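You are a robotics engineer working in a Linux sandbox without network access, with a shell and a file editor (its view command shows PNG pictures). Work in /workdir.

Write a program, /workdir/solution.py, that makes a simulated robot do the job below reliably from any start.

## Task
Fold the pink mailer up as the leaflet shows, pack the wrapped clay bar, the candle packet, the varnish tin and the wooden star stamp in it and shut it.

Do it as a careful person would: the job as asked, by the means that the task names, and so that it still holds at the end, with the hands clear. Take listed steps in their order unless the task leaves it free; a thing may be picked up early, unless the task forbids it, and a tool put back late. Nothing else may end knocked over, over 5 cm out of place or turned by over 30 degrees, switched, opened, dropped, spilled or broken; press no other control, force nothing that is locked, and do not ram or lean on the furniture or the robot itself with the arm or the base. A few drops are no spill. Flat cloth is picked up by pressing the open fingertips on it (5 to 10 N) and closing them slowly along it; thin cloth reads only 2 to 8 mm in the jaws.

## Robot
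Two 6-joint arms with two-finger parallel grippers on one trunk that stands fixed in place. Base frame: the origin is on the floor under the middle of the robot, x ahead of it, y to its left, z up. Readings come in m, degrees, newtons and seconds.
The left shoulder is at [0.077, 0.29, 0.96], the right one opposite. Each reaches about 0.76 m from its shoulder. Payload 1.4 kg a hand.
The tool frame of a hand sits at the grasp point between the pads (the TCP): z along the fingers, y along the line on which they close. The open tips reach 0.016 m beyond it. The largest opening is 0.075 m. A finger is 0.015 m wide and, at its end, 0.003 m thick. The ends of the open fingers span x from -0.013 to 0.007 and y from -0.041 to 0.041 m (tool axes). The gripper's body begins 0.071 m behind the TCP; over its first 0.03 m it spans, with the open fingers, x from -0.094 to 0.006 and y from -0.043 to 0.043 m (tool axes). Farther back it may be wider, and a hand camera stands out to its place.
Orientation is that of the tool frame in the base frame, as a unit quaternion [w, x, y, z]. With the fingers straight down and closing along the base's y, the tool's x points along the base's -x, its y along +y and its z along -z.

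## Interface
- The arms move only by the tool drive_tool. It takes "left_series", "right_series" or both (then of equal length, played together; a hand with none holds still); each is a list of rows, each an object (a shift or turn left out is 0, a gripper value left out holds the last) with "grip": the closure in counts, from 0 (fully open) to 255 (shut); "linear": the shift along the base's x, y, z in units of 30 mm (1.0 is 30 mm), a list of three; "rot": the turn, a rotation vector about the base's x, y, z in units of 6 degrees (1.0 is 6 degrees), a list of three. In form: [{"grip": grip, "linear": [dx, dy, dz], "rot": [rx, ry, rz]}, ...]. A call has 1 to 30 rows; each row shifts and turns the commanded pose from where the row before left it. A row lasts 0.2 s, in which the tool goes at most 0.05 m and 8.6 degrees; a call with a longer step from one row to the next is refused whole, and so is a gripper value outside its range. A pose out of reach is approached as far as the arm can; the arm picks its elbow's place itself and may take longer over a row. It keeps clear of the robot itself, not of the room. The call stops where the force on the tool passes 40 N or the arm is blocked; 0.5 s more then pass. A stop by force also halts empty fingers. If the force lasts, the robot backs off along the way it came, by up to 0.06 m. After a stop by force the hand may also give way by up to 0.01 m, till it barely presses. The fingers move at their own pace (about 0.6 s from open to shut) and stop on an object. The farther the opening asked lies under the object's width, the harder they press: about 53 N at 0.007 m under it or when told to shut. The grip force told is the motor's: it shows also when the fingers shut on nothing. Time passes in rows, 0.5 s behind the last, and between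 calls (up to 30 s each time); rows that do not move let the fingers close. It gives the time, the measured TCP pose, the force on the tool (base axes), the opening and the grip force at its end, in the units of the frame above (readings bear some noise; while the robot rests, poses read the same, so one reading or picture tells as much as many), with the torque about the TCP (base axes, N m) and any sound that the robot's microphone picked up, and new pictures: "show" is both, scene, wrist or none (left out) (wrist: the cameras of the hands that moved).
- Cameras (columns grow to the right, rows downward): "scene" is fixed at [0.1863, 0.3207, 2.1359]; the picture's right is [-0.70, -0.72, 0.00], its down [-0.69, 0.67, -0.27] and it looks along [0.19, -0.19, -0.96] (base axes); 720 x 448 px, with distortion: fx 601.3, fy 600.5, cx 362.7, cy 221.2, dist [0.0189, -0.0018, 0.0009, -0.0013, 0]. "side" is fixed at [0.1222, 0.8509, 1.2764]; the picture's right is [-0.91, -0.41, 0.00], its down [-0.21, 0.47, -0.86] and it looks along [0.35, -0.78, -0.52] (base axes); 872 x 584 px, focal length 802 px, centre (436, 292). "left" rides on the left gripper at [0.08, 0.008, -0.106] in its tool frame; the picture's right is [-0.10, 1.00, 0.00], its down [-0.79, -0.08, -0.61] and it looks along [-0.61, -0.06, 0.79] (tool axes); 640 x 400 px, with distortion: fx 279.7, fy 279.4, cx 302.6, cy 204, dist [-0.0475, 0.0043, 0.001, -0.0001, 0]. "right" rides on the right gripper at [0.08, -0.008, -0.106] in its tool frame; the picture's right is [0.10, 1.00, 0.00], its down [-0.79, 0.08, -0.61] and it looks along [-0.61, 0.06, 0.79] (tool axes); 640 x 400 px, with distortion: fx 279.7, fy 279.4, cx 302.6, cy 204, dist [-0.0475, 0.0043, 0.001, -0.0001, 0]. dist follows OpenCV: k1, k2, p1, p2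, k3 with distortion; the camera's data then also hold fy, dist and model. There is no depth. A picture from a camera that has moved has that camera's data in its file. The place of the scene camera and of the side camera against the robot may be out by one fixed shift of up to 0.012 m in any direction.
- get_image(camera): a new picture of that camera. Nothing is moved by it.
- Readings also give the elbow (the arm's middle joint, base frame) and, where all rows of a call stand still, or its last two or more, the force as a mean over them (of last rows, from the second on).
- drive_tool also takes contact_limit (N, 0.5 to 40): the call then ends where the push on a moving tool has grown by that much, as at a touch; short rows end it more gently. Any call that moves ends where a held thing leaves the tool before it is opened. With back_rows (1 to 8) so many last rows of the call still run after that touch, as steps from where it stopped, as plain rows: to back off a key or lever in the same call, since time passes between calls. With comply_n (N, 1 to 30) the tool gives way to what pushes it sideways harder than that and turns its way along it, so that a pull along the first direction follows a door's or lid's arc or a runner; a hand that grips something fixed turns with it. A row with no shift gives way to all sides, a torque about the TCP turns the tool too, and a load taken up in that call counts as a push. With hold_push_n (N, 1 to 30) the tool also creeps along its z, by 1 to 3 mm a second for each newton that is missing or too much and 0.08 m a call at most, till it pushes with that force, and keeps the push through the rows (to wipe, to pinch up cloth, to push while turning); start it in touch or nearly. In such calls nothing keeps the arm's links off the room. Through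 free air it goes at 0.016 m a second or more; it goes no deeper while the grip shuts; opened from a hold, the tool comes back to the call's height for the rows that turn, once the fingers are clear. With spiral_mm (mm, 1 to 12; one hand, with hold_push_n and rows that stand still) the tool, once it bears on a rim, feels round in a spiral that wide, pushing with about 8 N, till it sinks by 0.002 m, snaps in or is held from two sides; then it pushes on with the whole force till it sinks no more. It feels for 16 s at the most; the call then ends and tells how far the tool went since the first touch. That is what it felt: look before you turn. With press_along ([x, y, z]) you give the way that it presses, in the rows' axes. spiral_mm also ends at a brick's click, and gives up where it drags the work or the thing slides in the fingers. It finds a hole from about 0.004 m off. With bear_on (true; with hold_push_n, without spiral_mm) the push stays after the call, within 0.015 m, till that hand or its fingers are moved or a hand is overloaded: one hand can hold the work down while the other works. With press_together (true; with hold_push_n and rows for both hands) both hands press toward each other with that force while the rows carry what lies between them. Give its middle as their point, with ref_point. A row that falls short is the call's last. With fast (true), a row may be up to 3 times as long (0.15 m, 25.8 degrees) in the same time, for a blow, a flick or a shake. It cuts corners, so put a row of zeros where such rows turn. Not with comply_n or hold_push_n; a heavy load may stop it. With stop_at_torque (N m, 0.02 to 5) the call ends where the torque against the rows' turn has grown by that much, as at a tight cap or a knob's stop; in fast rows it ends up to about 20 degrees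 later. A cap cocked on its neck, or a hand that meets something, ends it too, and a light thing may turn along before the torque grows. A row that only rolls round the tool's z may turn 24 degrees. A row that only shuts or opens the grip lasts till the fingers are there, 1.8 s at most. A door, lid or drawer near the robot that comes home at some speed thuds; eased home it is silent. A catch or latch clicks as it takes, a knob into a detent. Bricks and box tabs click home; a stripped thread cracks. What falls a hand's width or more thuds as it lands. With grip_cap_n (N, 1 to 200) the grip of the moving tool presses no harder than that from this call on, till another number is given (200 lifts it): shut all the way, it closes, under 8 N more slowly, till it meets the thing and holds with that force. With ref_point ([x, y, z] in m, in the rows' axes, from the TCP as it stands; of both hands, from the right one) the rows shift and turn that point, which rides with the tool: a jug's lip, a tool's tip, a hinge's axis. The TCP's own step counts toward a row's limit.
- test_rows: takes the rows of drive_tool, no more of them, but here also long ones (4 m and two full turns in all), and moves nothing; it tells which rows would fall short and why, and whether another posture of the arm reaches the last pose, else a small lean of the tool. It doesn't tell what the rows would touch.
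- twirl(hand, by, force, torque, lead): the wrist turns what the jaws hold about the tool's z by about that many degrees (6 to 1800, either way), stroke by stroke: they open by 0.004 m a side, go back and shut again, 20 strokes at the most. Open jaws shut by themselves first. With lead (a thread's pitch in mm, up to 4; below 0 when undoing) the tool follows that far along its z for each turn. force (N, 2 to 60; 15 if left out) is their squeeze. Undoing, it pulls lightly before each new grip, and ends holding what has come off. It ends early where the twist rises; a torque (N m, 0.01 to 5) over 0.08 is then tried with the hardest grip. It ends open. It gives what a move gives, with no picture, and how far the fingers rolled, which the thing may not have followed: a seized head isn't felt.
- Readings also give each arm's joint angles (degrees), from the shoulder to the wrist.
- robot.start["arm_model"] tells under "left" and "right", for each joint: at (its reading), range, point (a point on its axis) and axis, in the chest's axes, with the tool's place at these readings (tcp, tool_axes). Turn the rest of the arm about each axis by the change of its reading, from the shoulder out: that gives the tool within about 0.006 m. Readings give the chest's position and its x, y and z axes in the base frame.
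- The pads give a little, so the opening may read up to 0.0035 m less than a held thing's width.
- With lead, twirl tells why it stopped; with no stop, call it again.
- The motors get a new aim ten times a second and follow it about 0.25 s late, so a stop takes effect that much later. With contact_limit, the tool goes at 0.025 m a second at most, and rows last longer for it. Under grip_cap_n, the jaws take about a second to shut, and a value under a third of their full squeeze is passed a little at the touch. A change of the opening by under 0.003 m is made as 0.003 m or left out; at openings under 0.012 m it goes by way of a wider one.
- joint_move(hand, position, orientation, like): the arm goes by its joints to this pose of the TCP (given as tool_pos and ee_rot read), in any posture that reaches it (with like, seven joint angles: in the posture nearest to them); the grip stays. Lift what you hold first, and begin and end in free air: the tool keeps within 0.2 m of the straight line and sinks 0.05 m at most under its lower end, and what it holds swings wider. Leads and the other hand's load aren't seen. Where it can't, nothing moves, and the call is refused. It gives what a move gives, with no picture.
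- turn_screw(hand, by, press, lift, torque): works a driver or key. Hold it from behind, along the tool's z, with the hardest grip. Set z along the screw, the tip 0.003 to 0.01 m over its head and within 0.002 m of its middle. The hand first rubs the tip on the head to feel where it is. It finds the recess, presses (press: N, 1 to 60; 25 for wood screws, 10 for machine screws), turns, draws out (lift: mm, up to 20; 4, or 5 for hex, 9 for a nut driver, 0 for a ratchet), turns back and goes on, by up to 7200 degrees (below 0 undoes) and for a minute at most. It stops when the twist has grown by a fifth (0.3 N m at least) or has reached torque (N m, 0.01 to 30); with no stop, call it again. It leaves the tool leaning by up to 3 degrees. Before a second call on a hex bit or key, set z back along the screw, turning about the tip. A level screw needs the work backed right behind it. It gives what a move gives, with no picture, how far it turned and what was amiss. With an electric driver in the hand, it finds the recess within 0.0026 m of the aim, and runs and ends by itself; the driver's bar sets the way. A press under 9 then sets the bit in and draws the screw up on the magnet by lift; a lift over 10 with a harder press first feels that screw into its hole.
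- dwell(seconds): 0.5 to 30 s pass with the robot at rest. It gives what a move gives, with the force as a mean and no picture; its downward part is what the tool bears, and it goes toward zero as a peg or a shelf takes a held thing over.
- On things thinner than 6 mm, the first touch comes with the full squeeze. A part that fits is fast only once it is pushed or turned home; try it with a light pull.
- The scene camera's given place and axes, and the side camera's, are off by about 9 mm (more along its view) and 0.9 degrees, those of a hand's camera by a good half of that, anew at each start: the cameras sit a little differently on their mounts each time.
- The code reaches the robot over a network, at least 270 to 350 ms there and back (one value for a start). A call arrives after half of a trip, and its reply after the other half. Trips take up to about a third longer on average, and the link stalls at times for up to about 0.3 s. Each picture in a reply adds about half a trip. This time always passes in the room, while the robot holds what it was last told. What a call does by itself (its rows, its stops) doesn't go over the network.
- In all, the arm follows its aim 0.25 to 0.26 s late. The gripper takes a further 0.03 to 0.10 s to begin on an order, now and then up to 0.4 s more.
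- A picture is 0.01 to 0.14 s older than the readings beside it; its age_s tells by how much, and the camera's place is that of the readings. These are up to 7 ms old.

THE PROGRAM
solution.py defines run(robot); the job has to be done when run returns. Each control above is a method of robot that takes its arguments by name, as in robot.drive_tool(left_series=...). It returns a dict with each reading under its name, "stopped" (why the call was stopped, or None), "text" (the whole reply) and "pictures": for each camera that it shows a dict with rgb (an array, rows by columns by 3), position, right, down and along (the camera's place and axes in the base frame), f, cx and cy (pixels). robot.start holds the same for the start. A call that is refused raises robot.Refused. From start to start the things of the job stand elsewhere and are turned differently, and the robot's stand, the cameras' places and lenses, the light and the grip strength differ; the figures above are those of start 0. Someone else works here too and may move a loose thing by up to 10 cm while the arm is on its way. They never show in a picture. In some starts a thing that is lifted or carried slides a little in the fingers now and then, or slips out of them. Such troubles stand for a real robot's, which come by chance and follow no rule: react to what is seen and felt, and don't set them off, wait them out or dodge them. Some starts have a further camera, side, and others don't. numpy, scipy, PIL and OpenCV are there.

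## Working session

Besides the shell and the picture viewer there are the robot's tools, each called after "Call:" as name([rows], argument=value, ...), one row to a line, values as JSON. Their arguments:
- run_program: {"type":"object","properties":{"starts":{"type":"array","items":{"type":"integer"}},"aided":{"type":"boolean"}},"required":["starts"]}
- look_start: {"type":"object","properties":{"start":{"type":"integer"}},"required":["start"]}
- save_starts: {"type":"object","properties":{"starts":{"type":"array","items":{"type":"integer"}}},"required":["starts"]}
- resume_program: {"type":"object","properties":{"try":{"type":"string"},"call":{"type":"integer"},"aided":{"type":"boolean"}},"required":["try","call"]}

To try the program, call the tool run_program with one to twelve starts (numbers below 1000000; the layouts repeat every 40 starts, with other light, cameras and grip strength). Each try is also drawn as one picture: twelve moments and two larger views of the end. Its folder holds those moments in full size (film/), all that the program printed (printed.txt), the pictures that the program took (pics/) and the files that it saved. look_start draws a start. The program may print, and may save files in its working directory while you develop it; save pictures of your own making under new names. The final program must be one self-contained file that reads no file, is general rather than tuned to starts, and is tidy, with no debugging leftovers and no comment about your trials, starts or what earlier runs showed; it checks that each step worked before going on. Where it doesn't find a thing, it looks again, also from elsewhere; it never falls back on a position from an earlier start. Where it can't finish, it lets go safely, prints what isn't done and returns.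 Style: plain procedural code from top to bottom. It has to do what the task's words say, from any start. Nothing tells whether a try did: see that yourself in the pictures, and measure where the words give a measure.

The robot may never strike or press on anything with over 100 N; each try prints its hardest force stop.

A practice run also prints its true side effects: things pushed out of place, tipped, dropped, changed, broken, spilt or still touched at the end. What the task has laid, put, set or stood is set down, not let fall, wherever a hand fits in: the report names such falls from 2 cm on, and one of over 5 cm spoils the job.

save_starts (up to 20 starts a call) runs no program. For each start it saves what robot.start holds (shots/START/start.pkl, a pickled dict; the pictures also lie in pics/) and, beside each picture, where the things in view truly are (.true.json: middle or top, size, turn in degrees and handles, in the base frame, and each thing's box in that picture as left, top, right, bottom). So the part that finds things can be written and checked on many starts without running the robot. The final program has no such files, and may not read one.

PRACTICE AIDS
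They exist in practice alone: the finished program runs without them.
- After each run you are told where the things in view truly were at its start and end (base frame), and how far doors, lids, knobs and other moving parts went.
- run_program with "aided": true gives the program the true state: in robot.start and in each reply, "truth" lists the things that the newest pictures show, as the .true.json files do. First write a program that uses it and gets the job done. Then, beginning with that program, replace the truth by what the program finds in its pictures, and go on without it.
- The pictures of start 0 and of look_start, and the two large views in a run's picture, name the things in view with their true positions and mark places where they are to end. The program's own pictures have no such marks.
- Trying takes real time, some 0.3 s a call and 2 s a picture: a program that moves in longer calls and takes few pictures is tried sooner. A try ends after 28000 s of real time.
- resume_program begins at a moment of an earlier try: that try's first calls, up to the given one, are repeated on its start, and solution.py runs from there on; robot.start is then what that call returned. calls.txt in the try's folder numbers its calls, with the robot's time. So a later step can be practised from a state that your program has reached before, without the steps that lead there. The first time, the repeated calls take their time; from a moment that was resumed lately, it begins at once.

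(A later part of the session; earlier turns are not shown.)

```bash
cd /workdir; cat src/d_fold.py
```

```text
# ---------------------------------------------------------------- handling the card

CORNER = np.array([6.0, 0.0, 0.0])      # the corner of the shut fingertips that leads when they are pitched


def work_with(hand):
    """The steps are written for the left hand; for the right one the mailer's frame is mirrored."""
    S["mirror"] = SIDE[hand]
    return hand, other(hand)


def at(x, y, z):
    return placed(S["box"], [S["mirror"] * x, y, z])


def along(x, y, z):
    return about_z(S["box"][2]) @ np.array([S["mirror"] * x, y, z], float)


def facing(heading, pitch=0.0, roll=0.0):
    return attitude(S["box"][2] + 90 + S["mirror"] * (heading - 90), pitch, S["mirror"] * roll)


def leaning(outward, lean, pitch, away=(1, 0, 0)):
    """Jaws across a crease, the heels pointing away along it, the hand leaning outward from it."""
    lengthwise = np.cross(outward, UP)
    return turn(-lean * lengthwise) @ attitude(bearing(np.sign(lengthwise @ away) * lengthwise), pitch)


def touch(point, axes, push=(0, 0, 0), part=CORNER, width=0.0, **manner):
    """A waypoint that brings a given part of the fingertips to a point."""
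    return to(np.asarray(point, float) - axes @ part, axes, width, push, **manner)


def fold(name):
    return S["folds"].get(name, 0.0)


def crease_torque(angle, length):
    """N mm that it takes to bend a fresh crease of this length so far."""
    return length / 186 * min(8 * angle, 70 + 2.2 * angle)


def ray(outward, angle):
    """The direction of a flap that has been raised by an angle, and the way that its end then moves."""
    c, s = np.cos(np.radians(angle)), np.sin(np.radians(angle))
    return c * outward + s * UP, c * UP - s * outward


def pinch(hand, what, way=None):
    drive(hand, way or to(width=0), rest=4)
    rep('pinch ' + what, hand)
    insist(0.9 < opening(hand) < 9, "the jaws have missed the " + what)


def let_go(hand):
    tip = tip_meant(hand)[0]
    drive(hand, [to(tip, push=-3 * UP), to(tip + 8 * UP), to(tip + 80 * UP)], step=20)


# ---------------------------------------------------------------- bringing the blank to where both hands can work

def short_of_leaflet(box):
    """This pose of the mailer, or one so much nearer that it keeps clear of the leaflet."""
    points = (mailer_points(box, S["folds"]) - placed(S["leaflet"], [0, 0, 0])) @ about_z(S["leaflet"][2])
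    room = (0.45 * points[:, 2] - points[:, 0])[np.abs(points[:, 1]) < 225].min(initial=500)
    return box + [min(0, room - 16), 0, 0]


def change_to(goal, start=None):
    start = S["box"] if start is None else start
    return np.r_[goal[:2] - start[:2], wrap(goal[2] - start[2])]


def poses_between(start, change, count):
    return [start] + [short_of_leaflet(start + k * change) for k in np.linspace(0, 1, count)[1:]]


def station(room=165):
    """Where most of the work is done, with the lid away from the robot and at least so much room to the leaflet."""
    x, y, angle = S["leaflet"]
    return np.array([min(max(425, S["edge"] + 85), x + y * np.tan(np.radians(angle)) - room), 0.0, -90.0])


def plan_room():
    """Choose where the long walls are raised, with the lid toward the nearer hand, and chart the room that the work needs."""
    S["first"] = "left" if abs(wrap(S["box"][2])) < 90 else "right"
    S["sideways"] = short_of_leaflet(np.array([max(440, S["edge"] + 105), -65.0 * SIDE[S["first"]], 90.0 - 90 * SIDE[S["first"]]]))
    # Where the leaflet leaves little room, the hands take the blank further out and work more upright.
    S["cramped"] = np.clip((420 - S["sideways"][0]) / 85, 0, 1)
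    S["beyond"] = 52 * S["cramped"]
    swept = poses_between(S["box"], change_to(S["sideways"]), 9) + poses_between(S["sideways"], change_to(station(190), S["sideways"]), 9)
    needed = np.any([footprint(box, 25) for box in swept], 0).astype(np.uint8)
    cv2.rectangle(needed, *cells(placed(station(190), [(-300, -170, 0), (300, 160, 0)])).tolist(), 1, -1)
    S["out of the way"] = cv2.distanceTransform(1 - needed, cv2.DIST_L2, 5) * GRID


PRESS_SPOTS = np.array([(side * x, y, CARD) for side in (1, -1) for x, y in (
    (195, 30), (195, -30), (170, 0), (125, 35), (125, -35), (118, 85), (118, -85), (110, 180), (60, 200), (50, 250),
    (0, 250), (60, 140), (60, -90), (30, -90), (70, 0))])


def at_ease(hand, path):
    """The most upright attitude in which the arm reaches all along a path near the table."""
    way = max(path - S[hand]["point"][0], key=lambda v: np.linalg.norm(v[:2]))
    return attitude(bearing(way), max(8.0, (np.linalg.norm(way[:2]) - 410) / 4.5))


def pressing_pair(poses):
    """Two spots far apart on the blank that the hands can press on all along its way, as their paths; or None."""
    paths = np.array([placed(box, PRESS_SPOTS) for box in poses]).swapaxes(0, 1)
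    usable = {}
    for hand in HANDS:
        around = (cKDTree(S["fixtures"]), np.zeros((1, 4)))
        usable[hand] = [path for path in paths if path[:, 0].min() > S["edge"] + 25 and at_ease(hand, path)[2, 2] < -0.72
                        and all(is_free(hand, touch(point + 2 * UP, at_ease(hand, path)), around) for point in path[::3])]
    pair = max(product(*usable.values()), key=lambda ab: (ab[0] - ab[1])[:, 1].min(), default=None)
    return pair if pair and (pair[0] - pair[1])[:, 1].min() > 110 else None


def slide_blank(goal):
    """Press on the blank with both hands and carry it toward a pose, by one stroke."""
    change = change_to(goal)
    change /= np.ceil(max(abs(change[2]) / 65, 0.01))
    for share in ([1, 1, 1], [0.5, 0.5, 0.5], [0.5, 0.5, 0], [0.25, 0.25, 0.25]):
        poses = poses_between(S["box"], change * share, 7)
        pair = pressing_pair(poses)
        if pair:
            break
    insist(pair, "the hands cannot both reach the blank")
    ways = {}
    for hand, path in zip(HANDS, pair):
        axes = at_ease(hand, path)
        drag = [2.6 * unit(b - a + 1e-6) - 7 * UP for a, b in zip(path, path[1:])]
        ways[hand] = ([touch(path[0] + 60 * UP, axes, free=True), touch(path[0] + 8 * UP, axes), touch(path[0], axes, -UP, step=2.5),
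                       touch(path[0], axes, -7 * UP), touch(path[0], axes, drag[0])]
                      + [touch(p, axes, f) for p, f in zip(path[1:], drag)]
                      + [touch(path[-1], axes, -4 * UP), touch(path[-1] + 6 * UP, axes), touch(path[-1] + 70 * UP, axes)])
    if clearances(S["left"], joints_for(S["left"], ways["left"][0]["tip"], ways["left"][0]["axes"])[0], 0, surroundings("left"))[1] < 20:
        stand_aside("right")
    move(**ways, step=14)
    S["box"] = S["box"] + 0.85 * (poses[-1] - S["box"])


# ---------------------------------------------------------------- the front and back walls

def hold_down(hand, spot, axes):
    drive(hand, [touch(spot + 80 * UP, axes, free=True), touch(spot + 8 * UP, axes), touch(spot, axes, -UP, step=2.5),
                 touch(spot, axes, -18 * UP)], step=20)


def scoop(hand, edge, outward, width=50.0):
    """Get a finger under the cut edge of a long flat flap; gives the means to place that finger, or None.

    One corner of the pad lifts the edge by friction. The finger then rocks about that corner till its
    other corner hangs below the card, leans back and slips in."""
    lengthwise = np.cross(outward, UP)
    side = np.sign(lengthwise[0])

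    def finger(point, pitch, lean, push=(0, 0, 0), skew=0.0, **manner):
        axes = turn(-lean * lengthwise) @ attitude(bearing(side * lengthwise) - side * skew, pitch)
        return touch(point, axes, push, np.array([-7.0, side * width / 2, 0.0]), width, **manner)
    start, press = edge + 8 * outward, -4 * outward
    drive(hand, [finger(start + 40 * UP, -2, 10, skew=16, free=True), finger(start + 8 * UP, -2, 10, skew=16),
                 finger(start, -2, 10, -UP, 16, step=2), finger(edge - outward, -2, 10, press - UP, 16, step=1.5),
                 finger(edge - outward, -2, 10, press - 7 * UP, 16)])
    edge = edge + (np.clip(astray(hand) @ outward, -5, 5) - 1) * outward
    rep('seat', hand)
    top = edge + 24 * UP - 1.5 * outward
    drive(hand, [finger(edge + UP, -2, 10, press, 16, step=0.7), finger(top, -2, 7, press, 16, step=5),
                 finger(top, 32, 7, press, 16), finger(top + UP, 32, 22, press)], swing=4)
    rep('top', hand, pic='scene')
    if astray(hand) @ outward < -10:
        drive(hand, finger(top + 25 * outward + 20 * UP, 32, 22))
        return None
    drive(hand, [finger(top + 2 * UP, 32, 45, press / 2), finger(top - 12 * outward + 12 * UP, 32, 50, press / 4, step=5)], swing=5)
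    return finger


def astride(hinge, outward, angle, reach, pitch, width, **manner):
    """A waypoint for the jaws on either side of a flap that stands at an angle."""
    return to(hinge + reach * ray(outward, angle)[0], leaning(outward, 90 - angle, pitch), width, **manner)


def by_lid(wall, lid, torque=0.0, press=0.0, width=0.0, depth=66.0, **manner):
    """A waypoint for the jaws on tuck and lid, which then bend the back wall like a rod.

    wall and lid are their angles to the table, torque is what the wall's crease takes."""
    out = along(0, 1, 0)
    (radial, onward), rod = ray(out, wall), (162 - depth) * ray(out, lid)[0]
    own = np.sign(lid - wall) * crease_torque(abs(lid - wall), 164)
    force = (torque - own) / 59 * onward - press * radial
    return to(at(S["beyond"], 56.5, 1.5) + 59 * radial + rod, leaning(out, 90 - lid, 28), width,
              np.r_[force, np.cross(force, rod) + own * np.cross(out, UP)], **manner)


def front_pitch():
    return 35 - 5 * S["cramped"]


def by_front(hand, angle, torque=0.0, press=0.0, width=0.0, lift=0.0, aside=False, **manner):
    """A waypoint for the jaws on the front wall: to bend it, or aside toward the hand's own end of it to hold the box.

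    There the hand is steeper while its camera has to clear a loose side flap."""
    out, hinge = along(0, -1, 0), placed(S["box"], [-SIDE[hand] * (50 if aside else S["beyond"]), -56.5, 1.5 + lift])
    pitch = front_pitch() if not aside else 19 if fold(hand + " wall") < 70 else 36
    return to(hinge + 14 * ray(out, angle)[0], leaning(out, 90 - angle, pitch, hinge - S[hand]["point"][0]), width,
              np.r_[-press * UP, torque * np.cross(out, UP)], **manner)


def take_lid(hand):
    """Get the jaws round the end of the lid, off the table or where it already stands up."""
    out, wall, lid = along(0, 1, 0), fold("back"), fold("back") + fold("lid")
    if 59 * ray(out, wall)[0][2] + 162 * ray(out, lid)[0][2] > 28:
        end = by_lid(wall, lid, depth=0)["tip"]
        drive(hand, [astride(end, out, max(lid, 36), 50, 28, 70, free=True), astride(end, out, max(lid, 36), -25, 28, 70)], step=15)
        wall, lid = max(wall, 28), max(lid, 42)
    else:
        middle = 1.4 * S["beyond"] - 30
        finger = next(filter(None, (scoop(hand, at(middle + x, 277.4, -0.5), out) for x in (0, 12, -12))), None)
        insist(finger, "the finger does not get under the lid")
        drive(hand, [finger(at(middle, 56.5, 1.5) + 200 * ray(out, a)[0], 32, 52, 0.7 * ray(out, a)[1]) for a in (15, 25)], step=15)
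        wall, lid = 28, 42
    drive(hand, [by_lid(wall, lid, 60, width=50, depth=30), by_lid(wall, lid, 60, width=50)], step=15)
    pinch(hand, "lid", by_lid(wall + 2, lid, 120))


def raise_front(hand, helper):
    """With its back wall set, the blank tilts on the lid; the helper takes the front wall and bends it well past square."""
    back, out = at(S["beyond"], 56.5, 1.5), along(0, 1, 0)
    drive(helper, astride(back, -out, 24, 215, front_pitch(), 60, free=True))
    drive(hand, by_lid(22, 22, -30, 1), swing=5, rest=1)
    rep('tilt', hand, pic='scene')
    drive(helper, astride(back, -out, 24, 127, front_pitch(), 60), step=20)
    pinch(helper, "front wall")
    move(**{hand: [by_lid(30, 23), by_lid(37, 22, 0, 1), by_lid(39, 19, 0, 1)],
            helper: [by_front(helper, 45, 120, lift=28), by_front(helper, 60, 190, lift=5), by_front(helper, 70, 220, 4, step=3)]}, step=15)


def raise_long_walls():
    """The creases spring back, so each wall is bent far beyond square."""
    hand, helper = work_with(S["first"])
    if fold("front") > 72 and fold("back") > 66:
        return
    if fold("front") < 25:
        hold_down(helper, at(20, -25, CARD), facing(0, 15, 25))
        take_lid(hand)
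        drive(hand, [by_lid(a, a - 5, crease_torque(a, 186), 3) for a in (50, 75, 100)], swing=5, rest=1)
        rep('back', hand, helper, pic='scene')
        drive(hand, [by_lid(75, 75, 150, 3), by_lid(55, 55, 0, 1)], swing=5)
        let_go(helper)
        S["folds"].update(back=55.0, lid=0.0)
        raise_front(hand, helper)
    else:
        hold_by_front(helper, fold("front"), False)
        shift_box(S["sideways"], helper)
        take_lid(hand)
        drive(hand, by_lid(39, 19, 0, 1), swing=5)
    drive(helper, [by_front(helper, a, crease_torque(a, 186) + 35 * max(0, a - 132), np.interp(a, [110, 143], [7, 11]))
                   for a in (110, 135, 143)], swing=5, rest=2)
    rep('front', hand, helper, pic='scene')
    drive(helper, [by_front(helper, 110, 150, 7), by_front(helper, 80, 0, 8)], swing=5)
    drive(hand, [by_lid(*stage) for stage in ((65, 55, 120, 3), (90, 68, 240, 6), (112, 76, 300, 8), (130, 80, 330, 9), (146, 82, 720, 10))],
          step=10, swing=5, rest=2)
    rep('back', hand, helper, pic='scene')
    drive(hand, [by_lid(138, 84, 330, 5), by_lid(125, 84, 200, 4), by_lid(105, 86, 100, 3), by_lid(88, 88, 0, 1)], step=10, swing=5)
    move(**{hand: to(width=40), helper: to(width=40)}, rest=2)
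    move(**{hand: by_lid(86, 76, width=40, depth=-25), helper: by_front(helper, 80, width=40, lift=80)})
    S["holder"] = None
    S["folds"].update(front=78.0, back=70.0, lid=-26.0, tuck=0.0)
    stand_aside(hand)
    inspect(helper, "back", "lid", "front")
    insist(min(fold("front"), fold("back")) > 60, "the front and back walls do not stand")
    S["folds"].update(back=67.0, lid=-27.0)


# ---------------------------------------------------------------- holding and shifting the box

def take_hold(hand):
    """Note how the box lies in a hand that has gripped it."""
    tip, axes = tip_now(hand)
    S["hold"] = (hand, axes.T @ (placed(S["box"], [0, 0, 0]) - tip), axes.T @ about_z(S["box"][2])[:, 0])


def follow_hold():
    hand, middle, right = S["hold"]
    tip, axes = tip_now(hand)
    S["box"] = np.r_[(tip + axes @ middle)[:2], bearing(axes @ right)]


def square_to(hand, outward, middle):
    """A panel lies flat between the jaws: correct the box's turn, and its place so that the panel's middle fits."""
    tip, axes = tip_now(hand)
    normal = axes[:, 1] * np.sign(axes[:, 1] @ outward)
    level = unit(normal * [1, 1, 0])
    shift = normal @ (tip - middle) / (normal @ level)
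    S["box"] = S["box"] + np.r_[shift * level[:2], wrap(bearing(level) - bearing(outward))]


def release(lean=0.0, aside=0.0):
    """Take the holding hand off the front wall; as it rises, it leans away and goes to its own side by so much."""
    hand, S["holder"] = S["holder"], None
    if hand:
        tip, axes = tip_meant(hand)
        drive(hand, to(tip), rest=1)
        drive(hand, to(width=38), rest=2)
        right = about_z(S["box"][2])[:, 0]
        drive(hand, [to(tip + 14 * UP, turn(lean * right) @ axes), to(tip + 100 * UP - aside * SIDE[hand] * right)])


def hold_by_front(hand, angle, aside=True):
    if S["holder"] != hand:
        if S["holder"]:
            stand_aside(hand)
        release()
        if not is_free(hand, by_front(hand, angle, width=56, lift=10, aside=aside), surroundings(hand), -50):
            stand_aside(other(hand))
        drive(hand, by_front(hand, angle - 4, width=56, lift=110, aside=aside, free=True))
        check_unmoved()
        drive(hand, by_front(hand, angle - 2, width=56, lift=10, aside=aside))
        pinch(hand, "front wall", by_front(hand, angle, lift=10, aside=aside))
        square_to(hand, along(0, -1, 0), at(0, -56.5, 1.5))
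        S["holder"] = hand
    drive(hand, by_front(hand, angle, 0, 12, lift=10, aside=aside), rest=1)
    take_hold(hand)
    S["folds"]["front"] = angle


def shift_box(goal, holder):
    """Slide the box to a pose by the hand that holds it."""
    change, push = change_to(goal), S[holder]["push"]
    if np.abs(change / [8, 8, 3]).max() > 1:
        drive(holder, to(), rest=1)
        take_hold(holder)
        tip, axes = tip_meant(holder)
        held = (tip - at(0, 0, 0)) @ about_z(S["box"][2])
        drive(holder, [to(placed(box, held), about_z(box[2] - S["box"][2]) @ axes) for box in poses_between(S["box"], change, 7)[1:]],
              step=15, swing=5, rest=2)
        follow_hold()
        drive(holder, to(push=push), rest=1)


def hold_at_station(holder, angle, room=165):
    """Take the box by its front wall and bring it to its station; a quarter turn takes one hand after the other."""
    change = change_to(station(room))
    if abs(change[2]) > 55:
        nearer = "left" if change[2] > 0 else "right"
        hold_by_front(nearer, angle)
        shift_box(S["box"] + change * (0.55 + 0.2 * S["cramped"]), nearer)
        release()
    if abs(change[2]) > 20:
        stand_aside(other(holder))
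    hold_by_front(holder, angle)
    shift_box(station(room), holder)


# ---------------------------------------------------------------- the ears and side walls

def fold_ear(hand, end):
    """Push the left ear of the front (-1) or back (1) wall round, till it springs back to square."""
    out = along(-1, 0, 0)

    def tip(angle, force=0.0, off=6.0, reach=37.0):
        upward, inward = ray(along(0, end, 0), np.interp(angle, [70, 150], [64, 54]) if end > 0 else 80)
        hinge = at(-90, 56.5 * end, 1.5) + 25 * upward
        c, s = np.cos(np.radians(angle)), np.sin(np.radians(angle))
        radial, onward = c * out + s * inward, c * inward - s * out
        axes = leaning(out, np.interp(angle, [0, 150], [38, 28]), np.interp(angle, [0, 150], [20 - 16 * S["cramped"] * (end < 0), 18 + 18 * end]))
        return to(hinge + reach * radial - off * onward, axes, 0, force * onward)
    start = tip(0, off=36, reach=42)
    drive(hand, [to(start["tip"] + 50 * out + 90 * UP, start["axes"], 0, free=True), to(start["tip"] + 30 * out + 15 * UP), start])
    drive(hand, [tip(a, crease_torque(a, 55) / 38) for a in (0, 20, 40, 60, 80, 100, 120, 135, 148, 158)], step=8, rest=1)
    rep('ear', hand, pic='scene')
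    drive(hand, [tip(130, 1.3), tip(112, 0.7), tip(90), tip(80, off=18)], step=12)
    drive(hand, to(tip_meant(hand)[0] + 90 * UP + 30 * out))


def nudge_back_wall(hand):
    """Push the back wall upright again, near its left corner."""
    axes = leaning(along(-1, 0, 0), 66, 22)
    drive(hand, [to(at(-190, 96, 100), axes, 0, free=True), to(at(-130, 96, 45)), to(at(-76, 96, 28)),
                 to(at(-76, 65, 30), push=along(0, -4, 0), step=6)], rest=1)
    rep('nudge', hand, pic='scene')
    drive(hand, [to(at(-76, 90, 30), step=5), to(at(-130, 96, 45)), to(at(-190, 96, 100))])
    S["folds"]["back"] = 67.0


def beside(way, height, push=(0, 0), **manner):
    """A waypoint for the shut fingers, so far outside the foot of the left wall and so high."""
    out = along(-1, 0, 0)
    return to(at(-93.3 - way, 0, height), leaning(out, np.interp(way, [105, 150], [60, 48]), 20), 0, push[1] * UP - push[0] * out, **manner)


def raise_side(hand, holder):
    """The holder tilts the box, so that a finger gets under the left flap and can push it upright."""
    crease, pivot = np.cross(along(-1, 0, 0), UP), at(93.3, 0, 0)
    (grip, level), push, tilt = tip_meant(holder), S[holder]["push"], turn(9 * crease)
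    drive(hand, beside(170, 70, free=True))
    move(**{hand: beside(160, 16), holder: to(pivot + tilt @ (grip - pivot), tilt @ level, push=-2 * UP)}, step=15, swing=3, rest=1)
    drive(hand, beside(105, 18), step=12)
    move(**{hand: [beside(92, 50), beside(84, 58, (0.5, 1))], holder: [to(grip, level, push=-2 * UP), to(grip, push=push)]}, step=8)
    drive(hand, [beside(62, 76, (1, 1)), beside(35, 88, (1.5, 0.5)), beside(0, 92, (2, 0))], step=12, rest=1)
    rep('raised', hand, holder, pic='scene')
    drive(hand, [beside(45, 80), beside(90, 55), beside(135, 60), beside(150, 165)], step=20)
    follow_hold()


def fold_ears(side):
    """Turn in both ears of a side, and give its flap a first bend so that it clears them later."""
    hand, holder = work_with(side)
    ears, wall = [side + " front ear", side + " back ear"], side + " wall"
    hold_at_station(holder, 80, 190)
    inspect(hand)
    for end, ear in zip((-1, 1), ears):
        if fold(ear) < 60:
            fold_ear(hand, end)
            S["folds"].update({ear: 90.0, "back": 54.0} if end > 0 else {ear: 90.0})
    nudge_back_wall(hand)
    if fold(wall) < 25:
        raise_side(hand, holder)
        S["folds"][wall] = 42.0
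    inspect(hand, wall, *ears)
    insist(min(map(fold, ears)) > 60 and fold(wall) > 25, "the " + side + " ears and flap have not stayed")


def grip_lightly(hand, force):
    """Grip hard, and ease the grip to one in which the card can slide; where it does not ease, grip anew."""
    for again in range(3):
        if again:
            drive(hand, to(width=opening(hand) + 6), rest=3, grip_cap_n=200)
        drive(hand, to(width=0), rest=4, grip_cap_n=200)
        drive(hand, to(), rest=6, grip_cap_n=force - again)
        rep(f'light g{squeeze(hand)}', hand)
        if squeeze(hand) < force + 8 or opening(hand) < 1.2:
            return


def clamp_ears(hand):
    """Take both ears of a side in one light pinch and draw them down to the floor.

    The back ear goes along, and with it the back wall comes upright; the pads slide on the front ear."""
    axes, height = leaning(along(-1, 0, 0), 0, 46), max(17, 8.4 + 0.92 * (87 - fold("back"))) + S["draw"]
    drive(hand, [to(at(-90, 16, 155), axes, 40, free=True), to(at(-92, 16, 46), step=20)], rest=1)
    drive(hand, to(at(-92, 16, height + 6.5)), step=5, rest=2, grip_cap_n=200)
    drive(hand, to(at(-91, 16, height) - astray(hand) * [0.5, 0.5, 1]), step=3, rest=2)
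    drive(hand, to(width=14), rest=2)
    grip_lightly(hand, 11)
    insist(1.8 < opening(hand) < 7, "the jaws have missed the ears")
    for push in (5, 8, 12, 16, 20, 24):
        drive(hand, to(at(-90, 7, 4), push=-push * UP, step=3), rest=1)
        if tip_now(hand)[0][2] < TABLE + 10.5 - 0.17 * push:
            drive(hand, to(push=-push * UP), rest=3, grip_cap_n=200)
            drive(hand, to(push=-12 * UP), rest=1)
            rep(f'firm {push} g{squeeze(hand)}', hand, pic='scene')
            return
    raise Setback("the ears do not come level")


def astride_side(outer, inner, push=(0, 0), **manner):
    """A waypoint for both fingertips, each given by its way inward from the left wall's foot and its height."""
    out, span, middle = along(-1, 0, 0), np.subtract(inner, outer), np.add(inner, outer) / 2
    return to(at(middle[0] - 93.3, 0, middle[1]), leaning(out, bearing(span), 20), np.linalg.norm(span),
              push[1] * UP - push[0] * out, **manner)


def roll_over(hand):
    """Raise the left wall and roll its inner half over the ears."""
    drive(hand, [beside(150, 165, free=True), beside(150, 25), beside(85, 25)], step=20)
    for stage in ([((-90, 22), (-70, 65), (0.5, 1))],
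                  [((-60, 20), (-32, 80), (1, 0.5)), ((-28, 28), (4, 94), (1.5, 0))],
                  [((-12, 30), (26, 94), (2, -1)), ((-2, 32), (42, 87), (2, -2))],
                  [((-2, 40), (47, 76), (1.5, -3)), ((-2, 44), (47, 63), (1, -3))],
                  [((-2, 44), (47, 52), (0, -3)), ((-2, 38), (45, 38), (0, -3))]):
        drive(hand, [astride_side(*jaws) for jaws in stage], step=5, swing=4, rest=2)
    rep('over', hand, pic='scene')


def squeeze_home(hand):
    """Squeeze the inner wall home, and draw its tabs down into their slots with a light grip; tells whether they clicked."""
    drive(hand, astride_side((-2, 25), (39, 25), (0, -1.5)), step=5)
    S["heard"] = []
    for down in (3, 6, 9):
        drive(hand, [astride_side((-2, z), (way, z), (0, -down)) for way, z in ((31, 21), (22, 18))], step=5, rest=2)
        rep('roll', hand, pic='scene')
        drive(hand, astride_side((3, 18), (3.01, 18), (0, -down)), rest=4)
        rep('shut', hand, pic='scene')
        if opening(hand) < 11:
            break
    insist(5 < opening(hand) < 11, "the inner wall does not come home")
    grip_lightly(hand, 9)
    slide = [astride_side((3, z), (3.01, z), (0, -force)) for z, force in ((15, 6), (13, 10), (11, 15), (9, 20), (9, 20), (14, 0))]
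    drive(hand, slide, step=2, rest=2)
    rep(f'slide g{squeeze(hand)}', hand, pic='scene')
    drive(hand, astride_side((-10, 14), (17, 14)), rest=2, grip_cap_n=200)
    return bool(S["heard"])


def seat_side(hand):
    drive(hand, [astride_side((-10, 95), (17, 95)), to(at(-89, 0, 90), facing(0, 0, 28), 0), to(at(-89, 0, 70)),
                 to(at(-89, 0, 63), step=2), to(at(-89, 0, 61), push=-20 * UP)], rest=2)
    rep('seat', hand, pic='scene')
    let_go(hand)


def straddle_side(hand):
    """Come down with the jaws on either side of the left wall, which stands rolled."""
    drive(hand, to(at(-90, 0, 95), leaning(along(-1, 0, 0), 0, 20), 36, free=True))
    check_unmoved()
    drive(hand, to(at(-90, 0, 35)))


def hold_by_side(holder):
    work_with(holder)
    straddle_side(holder)
    drive(holder, to(width=0), rest=3)
    insist(5 < opening(holder) < 12, "the jaws have missed the side wall")
    square_to(holder, along(-1, 0, 0), at(-90, 0, 1.5))
    drive(holder, to(push=-12 * UP), rest=1)


def hold_by_ears(holder):
    """Hold the front and back walls upright, by the ears on the holder's side."""
    hold_at_station(other(holder), 88)
    inspect(holder)
    work_with(holder)
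    if fold("back") < 66:
        nudge_back_wall(holder)
    clamp_ears(holder)
    release(aside=45)
    S["folds"].update(front=88.0, back=86.0)


def lock_side(side):
    """Roll a side wall home. It closes only over ears that lie level, so the other hand sees to that from the far side."""
    hand, holder = side, other(side)
    parts = side_parts(side)
    locked = dict.fromkeys([*parts, side + " front ear", side + " back ear", "front", "back"], 90.0)
    rolled, second = fold(parts[0]) > 75 and fold(parts[2]) > 60, fold(holder + " inner") > 60
    if second:
        hold_by_side(holder)
    else:
        hold_by_ears(holder)
    if second or rolled:
        inspect(hand)
    else:
        inspect(hand, "back", "lid", seek=False)
        rep(f'back {fold("back"):.1f}')
        if abs(fold("back") - 85.5) > 3.2:
            S["draw"] += np.clip(0.7 * (85.5 - fold("back")), -3, 3)
            raise Setback("the back wall is not held upright")
    work_with(hand)
    S["folds"].update({part: fold(part) for part in parts})
    if rolled:
        straddle_side(hand)
    else:
        roll_over(hand)
    if not squeeze_home(hand):
        squeeze_home(hand)
    S["folds"].update(locked)
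    seat_side(hand)
    stand_aside(hand)
    tip = tip_meant(holder)[0]
    drive(holder, to(tip), rest=1)
    drive(holder, to(width=30), rest=2)
    drive(holder, to(tip + 145 * UP))
    stand_aside(holder)
    inspect(hand, *parts)
    insist(min(map(fold, parts)) > 60, "the " + side + " wall has sprung open")
    S["folds"].update(locked)
```

```bash
cd /workdir; cat src/e_lid.py src/f_run.py src/c_things.py
```

```text
# ---------------------------------------------------------------- the lid

UPRIGHT = 5.0       # the lid's lean while its wings are folded


def lid_lean():
    return fold("back") + fold("lid") - 90


def on_lid(lid, x, way, ahead=0.0):
    """A point so far along the lid from its hinge, and so far ahead of its inner face."""
    radial, onward = ray(along(0, 1, 0), 90 + lid)
    return at(x, 57.5, 60.5) + way * radial + ahead * onward


def by_tuck(lid, tuck, torque=0.0, own=0.0, press=0.0, width=0.0, x=-40.0, reach=20.0, **manner):
    """A waypoint for the jaws on the tuck flap; torque and own are what the lid's crease and its own take."""
    back = along(0, 1, 0)
    radial, onward = ray(back, 90 + lid)
    rod, force = reach * ray(back, 90 + lid + tuck)[0], (torque - own) / 109.5 * onward - press * radial
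    return to(on_lid(lid, x, 109.5) + rod, leaning(back, -lid - tuck, 55, along(1, 0, 0)), width,
              np.r_[force, np.cross(force, rod) + own * np.cross(back, UP)], **manner)


def bend_tuck(hand):
    """Pinch the tuck flap on the lid that leans back, bend it well past square and raise the lid with it."""
    lid, tuck = lid_lean(), fold("tuck")
    if tuck < 35:
        drive(hand, [to(on_lid(lid, -190, 150), by_tuck(lid, 52)["axes"], OPEN, free=True),
                     to(on_lid(lid, -110, 135)), to(on_lid(lid, -40, 130))], step=15)
    else:
        drive(hand, [by_tuck(lid, tuck, width=40, x=-190, reach=32, free=True), by_tuck(lid, tuck, width=40, reach=32)], step=15)
    pinch(hand, "tuck flap", by_tuck(lid - 2, 54, -100, 150) if tuck < 35 else to(width=0))
    if tuck < 60:
        drive(hand, [by_tuck(-41, 91, -105, 205, 4), by_tuck(-44, 126, -125, 280, 4)], step=12, swing=5, rest=1)
        rep('tuck', hand, other(hand), pic='scene')
        drive(hand, by_tuck(-18, 82, 50, 50, 5, reach=28), step=12, swing=5)
    drive(hand, by_tuck(UPRIGHT, 68, 170, 0, 5, reach=34), step=12, swing=5, rest=1)
    rep('lid', hand, other(hand), pic='scene')
    S["folds"].update(lid=90 + UPRIGHT - fold("back"), tuck=68.0)


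def leave_tuck(hand):
    tip = tip_now(hand)[0]
    drive(hand, to(), rest=1)
    drive(hand, to(width=30), rest=2)
    drive(hand, [to(tip + along(-70, 0, 0)), to(tip + along(-150, 15, 15), by_tuck(UPRIGHT, 20)["axes"])])


def by_wing(beyond, ahead, width=70.0, push=(0, 0), **manner):
    """A waypoint for the leading finger's pad, so far beyond the wing's crease and so far ahead of the lid."""
    out, back, lid = along(-1, 0, 0), along(0, 1, 0), lid_lean()
    return to(on_lid(lid, -82 - beyond, 55, ahead - width / 2), leaning(back, -lid, 64, -out), width,
              push[0] * out + push[1] * ray(back, 90 + lid)[1], **manner)


def fold_wing(hand):
    """Push the left wing round with one finger and squeeze it against the lid, which the hand then holds."""
    drive(hand, [by_wing(100, -22, 20, free=True), by_wing(35, -22, 20)])
    more = np.zeros(3)
    for angle, width in ((8, 32), (30, 50), (52, 64), (75, 70), (98, 68), (118, 58), (135, 36)):
        c, s = np.cos(np.radians(angle)), np.sin(np.radians(angle))
        more = strive(hand, by_wing(35 * c + 2 * s, 35 * s - 3 * c - 1, width, crease_torque(angle, 90) / 35 * np.array([-s, c])), more)
        rep('wing', hand)
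    drive(hand, by_wing(-21, 3, 0), rest=3)
    rep('crimp', hand, other(hand), pic='scene')
    insist(3 < opening(hand) < 10, "the " + hand + " wing has slipped off the finger")
    drive(hand, to(push=np.r_[-6 * UP, 150 * np.cross(along(0, 1, 0), UP)]), rest=1)
    S["folds"][hand + " wing"] = 100.0


def leave_wing(hand):
    drive(hand, to())
    drive(hand, [by_wing(-21, 20, 36), by_wing(-6, 36, 56), by_wing(25, 36, 56), by_wing(100, 30, 56)], step=12)


def fold_lid_flaps():
    """The tuck flap comes first, as the folded wings would stop it; one hand always holds the lid for the other."""
    hand, helper = work_with("right")
    hold_at_station(helper, 89)
    inspect(hand, "lid", "tuck")
    bend_tuck(hand)
    follow_hold()
    release(15)
    inspect(helper, "lid")
    work_with(helper)
    fold_wing(helper)
    work_with(hand)
    leave_tuck(hand)
    square_to(helper, along(0, 1, 0), on_lid(lid_lean(), 0, 55, 1.5))
    take_hold(helper)
    rep('left tuck', hand, helper, pic='scene')
    fold_wing(hand)
    leave_wing(hand)
    work_with(helper)
    follow_hold()
    shift_box(station(190) + [-5, 0, 17], helper)
    rep('shifted', hand, helper, pic='scene')
    leave_wing(helper)
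    S["folds"]["lid"] = -4.0
    stand_aside(helper)
    inspect(hand, "lid", "tuck", "left wing", "right wing")
    insist(fold("tuck") > 50 and min(fold("left wing"), fold("right wing")) > 75, "the lid's flaps have not stayed folded")


def prop(hand):
    """Stand one fingertip on the table behind the box, with the other against its back wall."""
    axes = leaning(along(0, 1, 0), 21, 45, along(1, 0, 0))
    part, foot = CORNER + [0, np.sign(axes[:, 1] @ along(0, 1, 0)) * 35, 0], at(0, 124, 0)
    drive(hand, [touch(foot + along(-130, 10, 70), axes, part=part, width=66, free=True),
                 touch(foot + along(0, 20, 10), axes, part=part, width=66), touch(foot + 6 * UP, axes, part=part, width=66, step=5),
                 touch(foot, axes, -UP, part, 66, step=2.5), touch(foot, axes, -15 * UP, part, 66)], rest=1)
    rep('prop', hand, pic='scene')


def over_corner(lid, tuck, reach, spare=0.0, load=(0, 0)):
    """A waypoint with one fingertip so far down the tuck flap, and the other on the lid or so far off it."""
    back = along(0, 1, 0)
    onward, (flap, inward) = ray(back, 90 + lid)[1], ray(back, 90 + lid + tuck)
    corner = on_lid(lid, 0, 109.5)
    axes = leaning(back, np.interp(lid + tuck, [56, 84, 126, 160, 184], [-22, -7, -2, -12, -33]), 36, along(1, 0, 0))
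    across = axes[:, 1] * np.sign(axes[:, 1] @ back)
    front = corner + reach * flap - 2 * inward
    width = min(OPEN, (front - corner + 2 * onward) @ onward / -(across @ onward) + spare)
    return touch(front + across * width / 2, axes, load[0] * onward + load[1] * inward, width=width)


# The lid's lean, the tuck flap's angle, the gap behind the rear finger, and the forces on lid and flap.
CLOSING = [(8, 76, 20, 0, 1.5), (20, 84, 14, 0, 2), (34, 92, 8, 0, 3), (42, 102, 2, 0.5, 4), (48, 112, 0, 1.5, 5),
           (55, 113, 0, 2.5, 5.5), (62, 113, 0, 3.5, 5.5), (68, 113, 0, 4, 5.5)] + 3 * [(71, 113, 0, 4, 5.5)]


def guide_tuck_in(hand):
    """Bring the lid down with the tuck flap held back, till its end is inside the front wall; then press on the lid alone.

    A lid that is already half down gives way easily, so the finger then takes the flap near its end."""
    first, box, more = lid_lean(), S["box"], np.zeros(3)
    slack = np.clip((first - 5) / 35, 0, 1)
    start = over_corner(first, fold("tuck"), 23 + 19 * slack, 24)
    drive(hand, [to(start["tip"] + 40 * UP, start["axes"], start["width"], free=True), dict(start, step=8)])
    for lid, tuck, spare, down, inward in CLOSING:
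        # The box gives way till it bears on the prop.
        S["box"] = box + np.interp(lid, [34, 48], [0, 6.5]) * along(0, 1, 0)
        reach, early = np.interp(lid, [0, 34], [23, 31]), slack * np.interp(lid, [42, 62], [1, 0])
        way = over_corner(max(lid, first + 0.15 * (tuck - 70)), tuck, reach + early * (42 - reach), spare + 8 * early, (down - early, inward))
        more = strive(hand, way, more) * (lid > 30)
        rep(f'close {lid, tuck} {more}', hand, pic='scene')
        if lid > 70 and astray(hand)[2] < 3:
            break
    tip, axes = tip_now(hand)
    rear = np.sign(axes[:, 1] @ along(0, 1, 0)) * np.array([0, 0.5, 0])
    spot, width = tip + axes @ (CORNER + opening(hand) * rear), opening(hand)
    way = np.linalg.norm((spot - on_lid(0, 0, 0)) @ np.c_[along(0, 1, 0), UP])

    def pressing(lid, lean, wider, force):
        return touch(spot + on_lid(lid, 0, way) - on_lid(71, 0, way), leaning(along(0, 1, 0), lean, 36, along(1, 0, 0)),
                     -force * UP, CORNER + (width + wider) * rear, width + wider)
    for stage in ((71, -33, 0, 5.5), (71, -27, 4, 5.5), (72, -20, 9, 5.5), (75, -12, 14, 6), (82, -4, 20, 8), (90, 0, 24, 12)):
        drive(hand, pressing(*stage), step=4, swing=4, rest=1)
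        rep(f'press {stage}', hand, pic='scene')
    let_go(hand)
    rep('pressed', hand, pic='scene')


def press_lid(hand):
    axes = leaning(along(0, 1, 0), 0, 25, along(1, 0, 0))
    drive(hand, [touch(on_lid(90, 0, 96, -60), axes), touch(on_lid(90, 0, 96, -22), axes),
                 touch(on_lid(90, 0, 96, -2), axes, -4 * UP, step=3), touch(on_lid(90, 0, 96, 0), axes, -14 * UP)], rest=2)
    rep('home', hand, pic='scene')
    let_go(hand)


def shut_lid():
    if fold("lid") < 60:
        work_with("left")
        prop("left")
        work_with("right")
        guide_tuck_in("right")
        press_lid("right")
        let_go("left")
    else:
        work_with("right")
        drive("right", touch(on_lid(90, 0, 96, -80), leaning(along(0, 1, 0), 0, 25, along(1, 0, 0)), free=True))
        press_lid("right")
    S["folds"].update({"lid": 90.0, "tuck": 92.0})
    stand_aside("left")
    inspect("right", "lid", stances=LOW_VIEWS)
    insist(lid_lean() > 82, "the lid has not stayed shut")


# ---------------------------------------------------------------- the job

TRIES = 5


def get_ready():
    for hand in HANDS:
        anchor(hand)
    stand_aside(*HANDS)
    find_blank()
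    views = survey()
    insist(any(find_leaflet(view, S["box"]) for view in views), "the leaflet is not in sight")
    for hand in HANDS:
        views += islice(overviews(hand, np.array([300.0, 430.0 * SIDE[hand], TABLE]), DOWN_VIEWS), 1)
        stand_aside(hand)
    for name in ITEMS:
        look_for(name, views)
    find_table(views, S["box"])
    plan_room()


def in_the_way(name):
    return S["out of the way"][tuple(cells(S["items"][name])[::-1])] < 36 or not any(grips(name, S["items"][name], True))


def clear_away(name):
    look_for(name)
    if in_the_way(name):
        park(name)
        insist(not in_the_way(name), "the " + name + " is still in the way")


def lay_blank():
    stand_aside(*HANDS)
    inspect(other(S["first"]))
    for _ in range(7):
        if np.abs(change_to(S["sideways"]) / [12, 25, 6]).max() < 1:
            stand_aside(*HANDS)
            survey()
            return
        slide_blank(S["sideways"])
        inspect(other(S["first"]))
    raise Setback("the blank does not slide into place")


def pack(name):
    look_for(name)
    if not is_packed(name):
        if not any(grips(name, S["items"][name], True)):
            park(name)
        hand = plan_packing(name)[0]
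        stand_aside(other(hand))
        inspect(hand, "lid", seek=False)
        put_in(name)
        stand_aside(hand)
        look_for(name)
        note('packed', name)
        insist(is_packed(name), "the " + name + " does not lie clear of the walls")


def check_contents():
    for name in ITEMS:
        pack(name)


def persist(creases, step, *arguments):
    """Do a step; after a setback let go, look at the mailer and the creases that the step bends, and try anew."""
    for attempt in range(1, TRIES + 1):
        try:
            if attempt > 1:
                stand_aside(*HANDS)
                for hand in HANDS:
                    anchor(hand)
                if S["scene"]:
                    inspect("left", *creases)
                    stand_aside("left")
            return step(*arguments)
        except Setback as trouble:
            print("Setback:", trouble)
            note('setback', trouble)
            back_off()
            if attempt == TRIES:
                raise


def steps():
    """What each step is for, the creases that it bends, and the step itself."""
    yield "find the mailer and the things", [], get_ready
    for name in ITEMS:
        yield "move the " + name + " out of the way", [], clear_away, name
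    yield "lay the blank in reach", [], lay_blank
    yield "raise the front and back walls", ["back", "lid", "front"], raise_long_walls
    sides = other(S.get("first", "left")), S.get("first", "left")
    for side in sides:
        yield "fold the " + side + " ears in", ["back", side + " wall", side + " front ear", side + " back ear"], fold_ears, side
    for side, walls in zip(sides, (["back", "front"], [])):
        yield "roll and lock the " + side + " wall", walls + side_parts(side), lock_side, side
    for name in ITEMS:
        yield "pack the " + name, [], pack, name
    yield "see that all four things are in", [], check_contents
    yield "fold the lid's flaps", ["lid", "tuck", "left wing", "right wing"], fold_lid_flaps
    yield "shut the lid", ["lid", "tuck"], shut_lid


def run(robot):
    set_up_arms(robot)
    to_do, outcome = steps(), "The mailer is folded, packed and shut."
    for what, *step in to_do:
        try:
            persist(*step)
        except Setback:
            outcome = "Not done: " + "; ".join([what] + [later[0] for later in to_do])
    for hand in HANDS:
        with suppress(Setback):
            stand_aside(hand)
    print(outcome)


# ---------------------------------------------------------------- carrying the things

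CARRY = 34.0        # just high enough to pass over the others
# Where each thing lies in the mailer, clear of the lid's wings, and the hand's pitch that fits between the walls there.
PACKED = {"clay bar": (-27, 24, 23), "candle packet": (-27, -25, 17), "varnish tin": (39, 24, 23), "star stamp": (39, -25, 17)}


def in_mailer(points):
    return (np.asarray(points)[..., :2] - S["box"][:2]) @ about_z(S["box"][2])[:2, :2]


def floor_under(item):
    return CARD * (np.abs(in_mailer(item)) < [90, 56]).all()


def is_packed(name):
    return (np.abs(in_mailer(placed(S["items"][name], flat(item_outline(name)))) - [0, 4]) < [69, 55]).all()


def look_for(name, views=None):
    """Find a thing in the pictures at hand, or else with the hands' cameras, wherever it has got to."""
    near = S["items"].get(name, S["box"])
    targets = [placed(near, [0, 0, 0])] + [np.array([x, y, TABLE]) for x in (380, 600) for y in (330, -330)]
    searches = [overviews("left" if target[1] > 0 else "right", target) for target in targets]
    if name in S["items"] and floor_under(near):
        nearer_first = HANDS if near[1] > S["box"][1] else HANDS[::-1]
        searches[:0] = [overviews(hand, placed(S["box"], [0, 0, 0]), INSIDE_VIEWS) for hand in nearer_first]
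    tried = []
    for view in chained(views or [look("scene")], *searches):
        item = find_item(view, name, near, 560)
        if item is not None:
            S["items"][name] = item
            return
        tried += [find_item(view, name, near, 450, upright=False)] if name in S["items"] else []
    tried = np.reshape([item for item in tried if item is not None], (-1, 3))
    agreeing = (cdist(tried[:, :2], tried[:, :2]) < 12).sum(1)
    insist(agreeing.max(initial=0) > 1, "the " + name + " is not in sight")
    S["items"][name] = tried[agreeing.argmax()]


def span_of(name, item, heading):
    """How wide a thing is between the pads of a hand with this heading."""
    outline = item_outline(name) @ about_z(item[2] - heading)[:2, :2].T
    rim = np.linspace(outline, np.roll(outline, 1, 0), 40).reshape(-1, 2)
    return np.ptp(rim[np.abs(rim[:, 0]) < 8, 1])


def around_item(name, item, heading, pitch, lift=0.0, back=0.0):
    """A waypoint with the open jaws on either side of a thing, or so far above and back from there."""
    axes, slant = attitude(heading, pitch), np.sin(np.radians(pitch))
    tip = placed([*item[:2], heading], [5 * slant, 0, floor_under(item) + 7 + 4 * abs(slant) + lift])
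    return to(tip - back * axes[:, 2], axes, min(span_of(name, item, heading) + (14 if floor_under(item) else 28), OPEN), free=back > 0)


def grips(name, item, for_packing):
    """The ways to take a thing, best first, each as hand, heading and pitch."""
    oblong, options = ITEMS[name][0] > ITEMS[name][1], []
    turns = range(0, 360, 15) if name == "varnish tin" else (90, 270) if for_packing and oblong else range(0, 360, 90)
    skews, pitches = ([0], [PACKED[name][2]]) if for_packing else ([0, -20, 20, -40, 40], [20, 5, 35, -12, 44, 52, -28])
    for hand, quarter, skew, pitch in product(HANDS, turns, skews, pitches):
        heading, way = item[2] + quarter + skew, item[:2] - S[hand]["point"][0][:2]
        off = abs(wrap(heading - bearing(way)))
        if off < 112 and np.linalg.norm(way) < 720 and (span := span_of(name, item, heading)) < 64:
            options.append((off / 60 + abs(pitch - 20) / 25 + abs(skew) / 10 + (span > 50)
                            + abs(item[1] - 300 * SIDE[hand]) / 100, hand, heading, pitch))
    around = {hand: surroundings(hand, name) for hand in HANDS}
    for _, hand, heading, pitch in sorted(options):
        if all(is_free(hand, around_item(name, item, heading, pitch, *off), around[hand], -4 if floor_under(item) else 3)
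               for off in ((0, 0), (CARRY, 0), (35, 45))):
            yield hand, heading, pitch


def pick_up(name, plan):
    """Look closely at a thing and grip it as the plan says; gives the hand and what the plan gave."""
    for attempt in range(4):
        hand, heading, pitch, goal = plan(name)
        expected = S["items"][name]
        view = glance(hand, around_item(name, expected, heading, pitch, 35, 45))
        item = find_item(view, name, expected, 130, floor_under(expected), attempt < 2)
        item = note('item', name, hand, item)
        if item is None:
            stand_aside(hand)
            look_for(name)
            continue
        S["items"][name] = item
        alike = {"varnish tin": 1e-6, "star stamp": 90}.get(name, 180)
        twist = (item[2] - expected[2] + alike / 2) % alike - alike / 2
        if np.linalg.norm(item[:2] - expected[:2]) < 20 and abs(twist) < 15:
            break
    else:
        raise Setback("the " + name + " is not where it was seen")
    way, span = around_item(name, item, heading + twist, pitch), span_of(name, item, heading + twist)
    drive(hand, to(way["tip"] + 22 * UP, way["axes"], way["width"]), step=12, rest=1)
    drive(hand, to(way["tip"] - 0.7 * astray(hand) * [1, 1, 0]), step=6, rest=2)
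    rep('down', hand)
    insist(astray(hand)[2] < 7, "a finger has landed on the " + name)
    drive(hand, to(width=min(span + 8, OPEN)), rest=1)
    drive(hand, to(width=0), rest=7, grip_cap_n=15)
    rep('grip', hand)
    insist(opening(hand) > ITEMS[name][1] - 6, "the jaws have missed the " + name)
    from_item = (tip_now(hand)[0] - placed(item, [0, 0, floor_under(item)])) @ about_z(heading + twist)
    S["load"] = (name, from_item * [1, 0, 1], pitch, wrap(item[2] - heading - twist), opening(hand))
    return hand, goal


def bearing_load(goal, lift, **manner):
    """A waypoint with the gripped thing so far above a place, given with the hand's heading."""
    _, from_item, pitch, _, _ = S["load"]
    return to(placed(goal, from_item + lift * UP), attitude(goal[2], pitch), **manner)


def carry(hand, way, lift=CARRY):
    name, _, _, _, width = S["load"]
    drive(hand, [to(tip_meant(hand)[0] + lift * UP, step=12)] + way, step=22, rest=1)
    rep('carried', hand)
    insist(opening(hand) > width - 12, "the " + name + " has slipped out of the jaws")


def set_down(hand, goal):
    """Lower the gripped thing till it rests; where it meets something on the way, try a little to either side."""
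    name, _, _, twist, width = S["load"]
    drift, aside = np.r_[0.7 * astray(hand)[:2], 0], about_z(goal[2])[:, 0] * np.sign(in_mailer(goal)[1])
    for goal in goal + np.outer([0, 9, -9, 0], aside):
        drive(hand, [bearing_load(goal - drift, floor_under(goal) + lift, push=-push * UP, step=step)
                     for lift, push, step in ((24, 0, 6), (6, 0, 6), (-1, 2, 3))], rest=2)
        rep('set', hand)
        if astray(hand)[2] < 9:
            break
        drive(hand, to(tip_meant(hand)[0] + 28 * UP), step=8)
    else:
        raise Setback("the " + name + " does not come to rest")
    drive(hand, to(), rest=1)
    drive(hand, to(width=min(width + 11, OPEN)), rest=3, grip_cap_n=200)
    S["load"] = None
    drive(hand, to(tip_meant(hand)[0] + 85 * UP), step=12)
    S["items"][name] = goal + [0, 0, twist]


def plan_parking(name):
    """A grip on a thing, and a bare place out of the way to which it can be carried and taken again from."""
    item = S["items"][name]
    spots = places((S["bare"] > 62) & (S["out of the way"] > 48))
    spots = spots[(spots % 20 == [10, 0]).all(1)]
    for neighbour in set(S["items"]) - {name}:
        spots = spots[np.linalg.norm(spots - S["items"][neighbour][:2], axis=1) > 100]
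    for hand, heading, pitch in islice(grips(name, item, False), 12):
        shoulder, around = S[hand]["point"][0][:2], surroundings(hand, name)
        best = np.array([np.clip(340 + 3 * pitch, S["edge"] + 60, 480), 380 * SIDE[hand]])
        for spot in sorted(spots, key=lambda p: np.linalg.norm(p - best) + 0.3 * np.linalg.norm(p - item[:2]))[:120:3]:
            for swing in wrap(bearing(spot - shoulder) - heading) + np.array([45, -45, 0]):
                change = np.r_[spot - item[:2], swing]
                stages = (around_item(name, item + k * change, heading + k * swing, pitch, lift)
                          for k, lift in [(1, 0), (1, 85)] + [(k, CARRY) for k in np.arange(0.1, 1, 0.1)])
                if abs(swing) < 170 and all(is_free(hand, way, around, 3) for way in stages) and any(grips(name, item + change, True)):
                    return hand, heading, pitch, np.r_[spot, heading + swing]
    raise Setback("there is no way to move the " + name)


def park(name):
    hand, goal = pick_up(name, plan_parking)
    carry(hand, [bearing_load(goal, CARRY), bearing_load(goal, 26, step=8)])
    set_down(hand, goal)
    look_for(name, [look(hand)])
    note('item', name, hand, S["items"][name])


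def plan_packing(name):
    grip = next(grips(name, S["items"][name], True), None)
    insist(grip, "the " + name + " cannot be gripped as it lies")
    return *grip, np.r_[placed(S["box"], [*PACKED[name][:2], 0])[:2], S["box"][2] + 90]


def put_in(name):
    """Carry a thing low to the side of the box, over its wall and to its place; see that the box is still there."""
    hand, goal = pick_up(name, plan_packing)
    gate = [np.r_[placed(S["box"], [-SIDE[hand] * x, -10, 0])[:2], goal[2]] for x in (215, 145)]
    if floor_under(S["items"][name]):
        carry(hand, [bearing_load(goal, 30, step=10)])
    else:
        carry(hand, [bearing_load(gate[0], CARRY + 4)])
        check_unmoved()
        carry(hand, [bearing_load(gate[1], 80), bearing_load(goal, 80), bearing_load(goal, 30, step=10)], 0)
    set_down(hand, goal)
```

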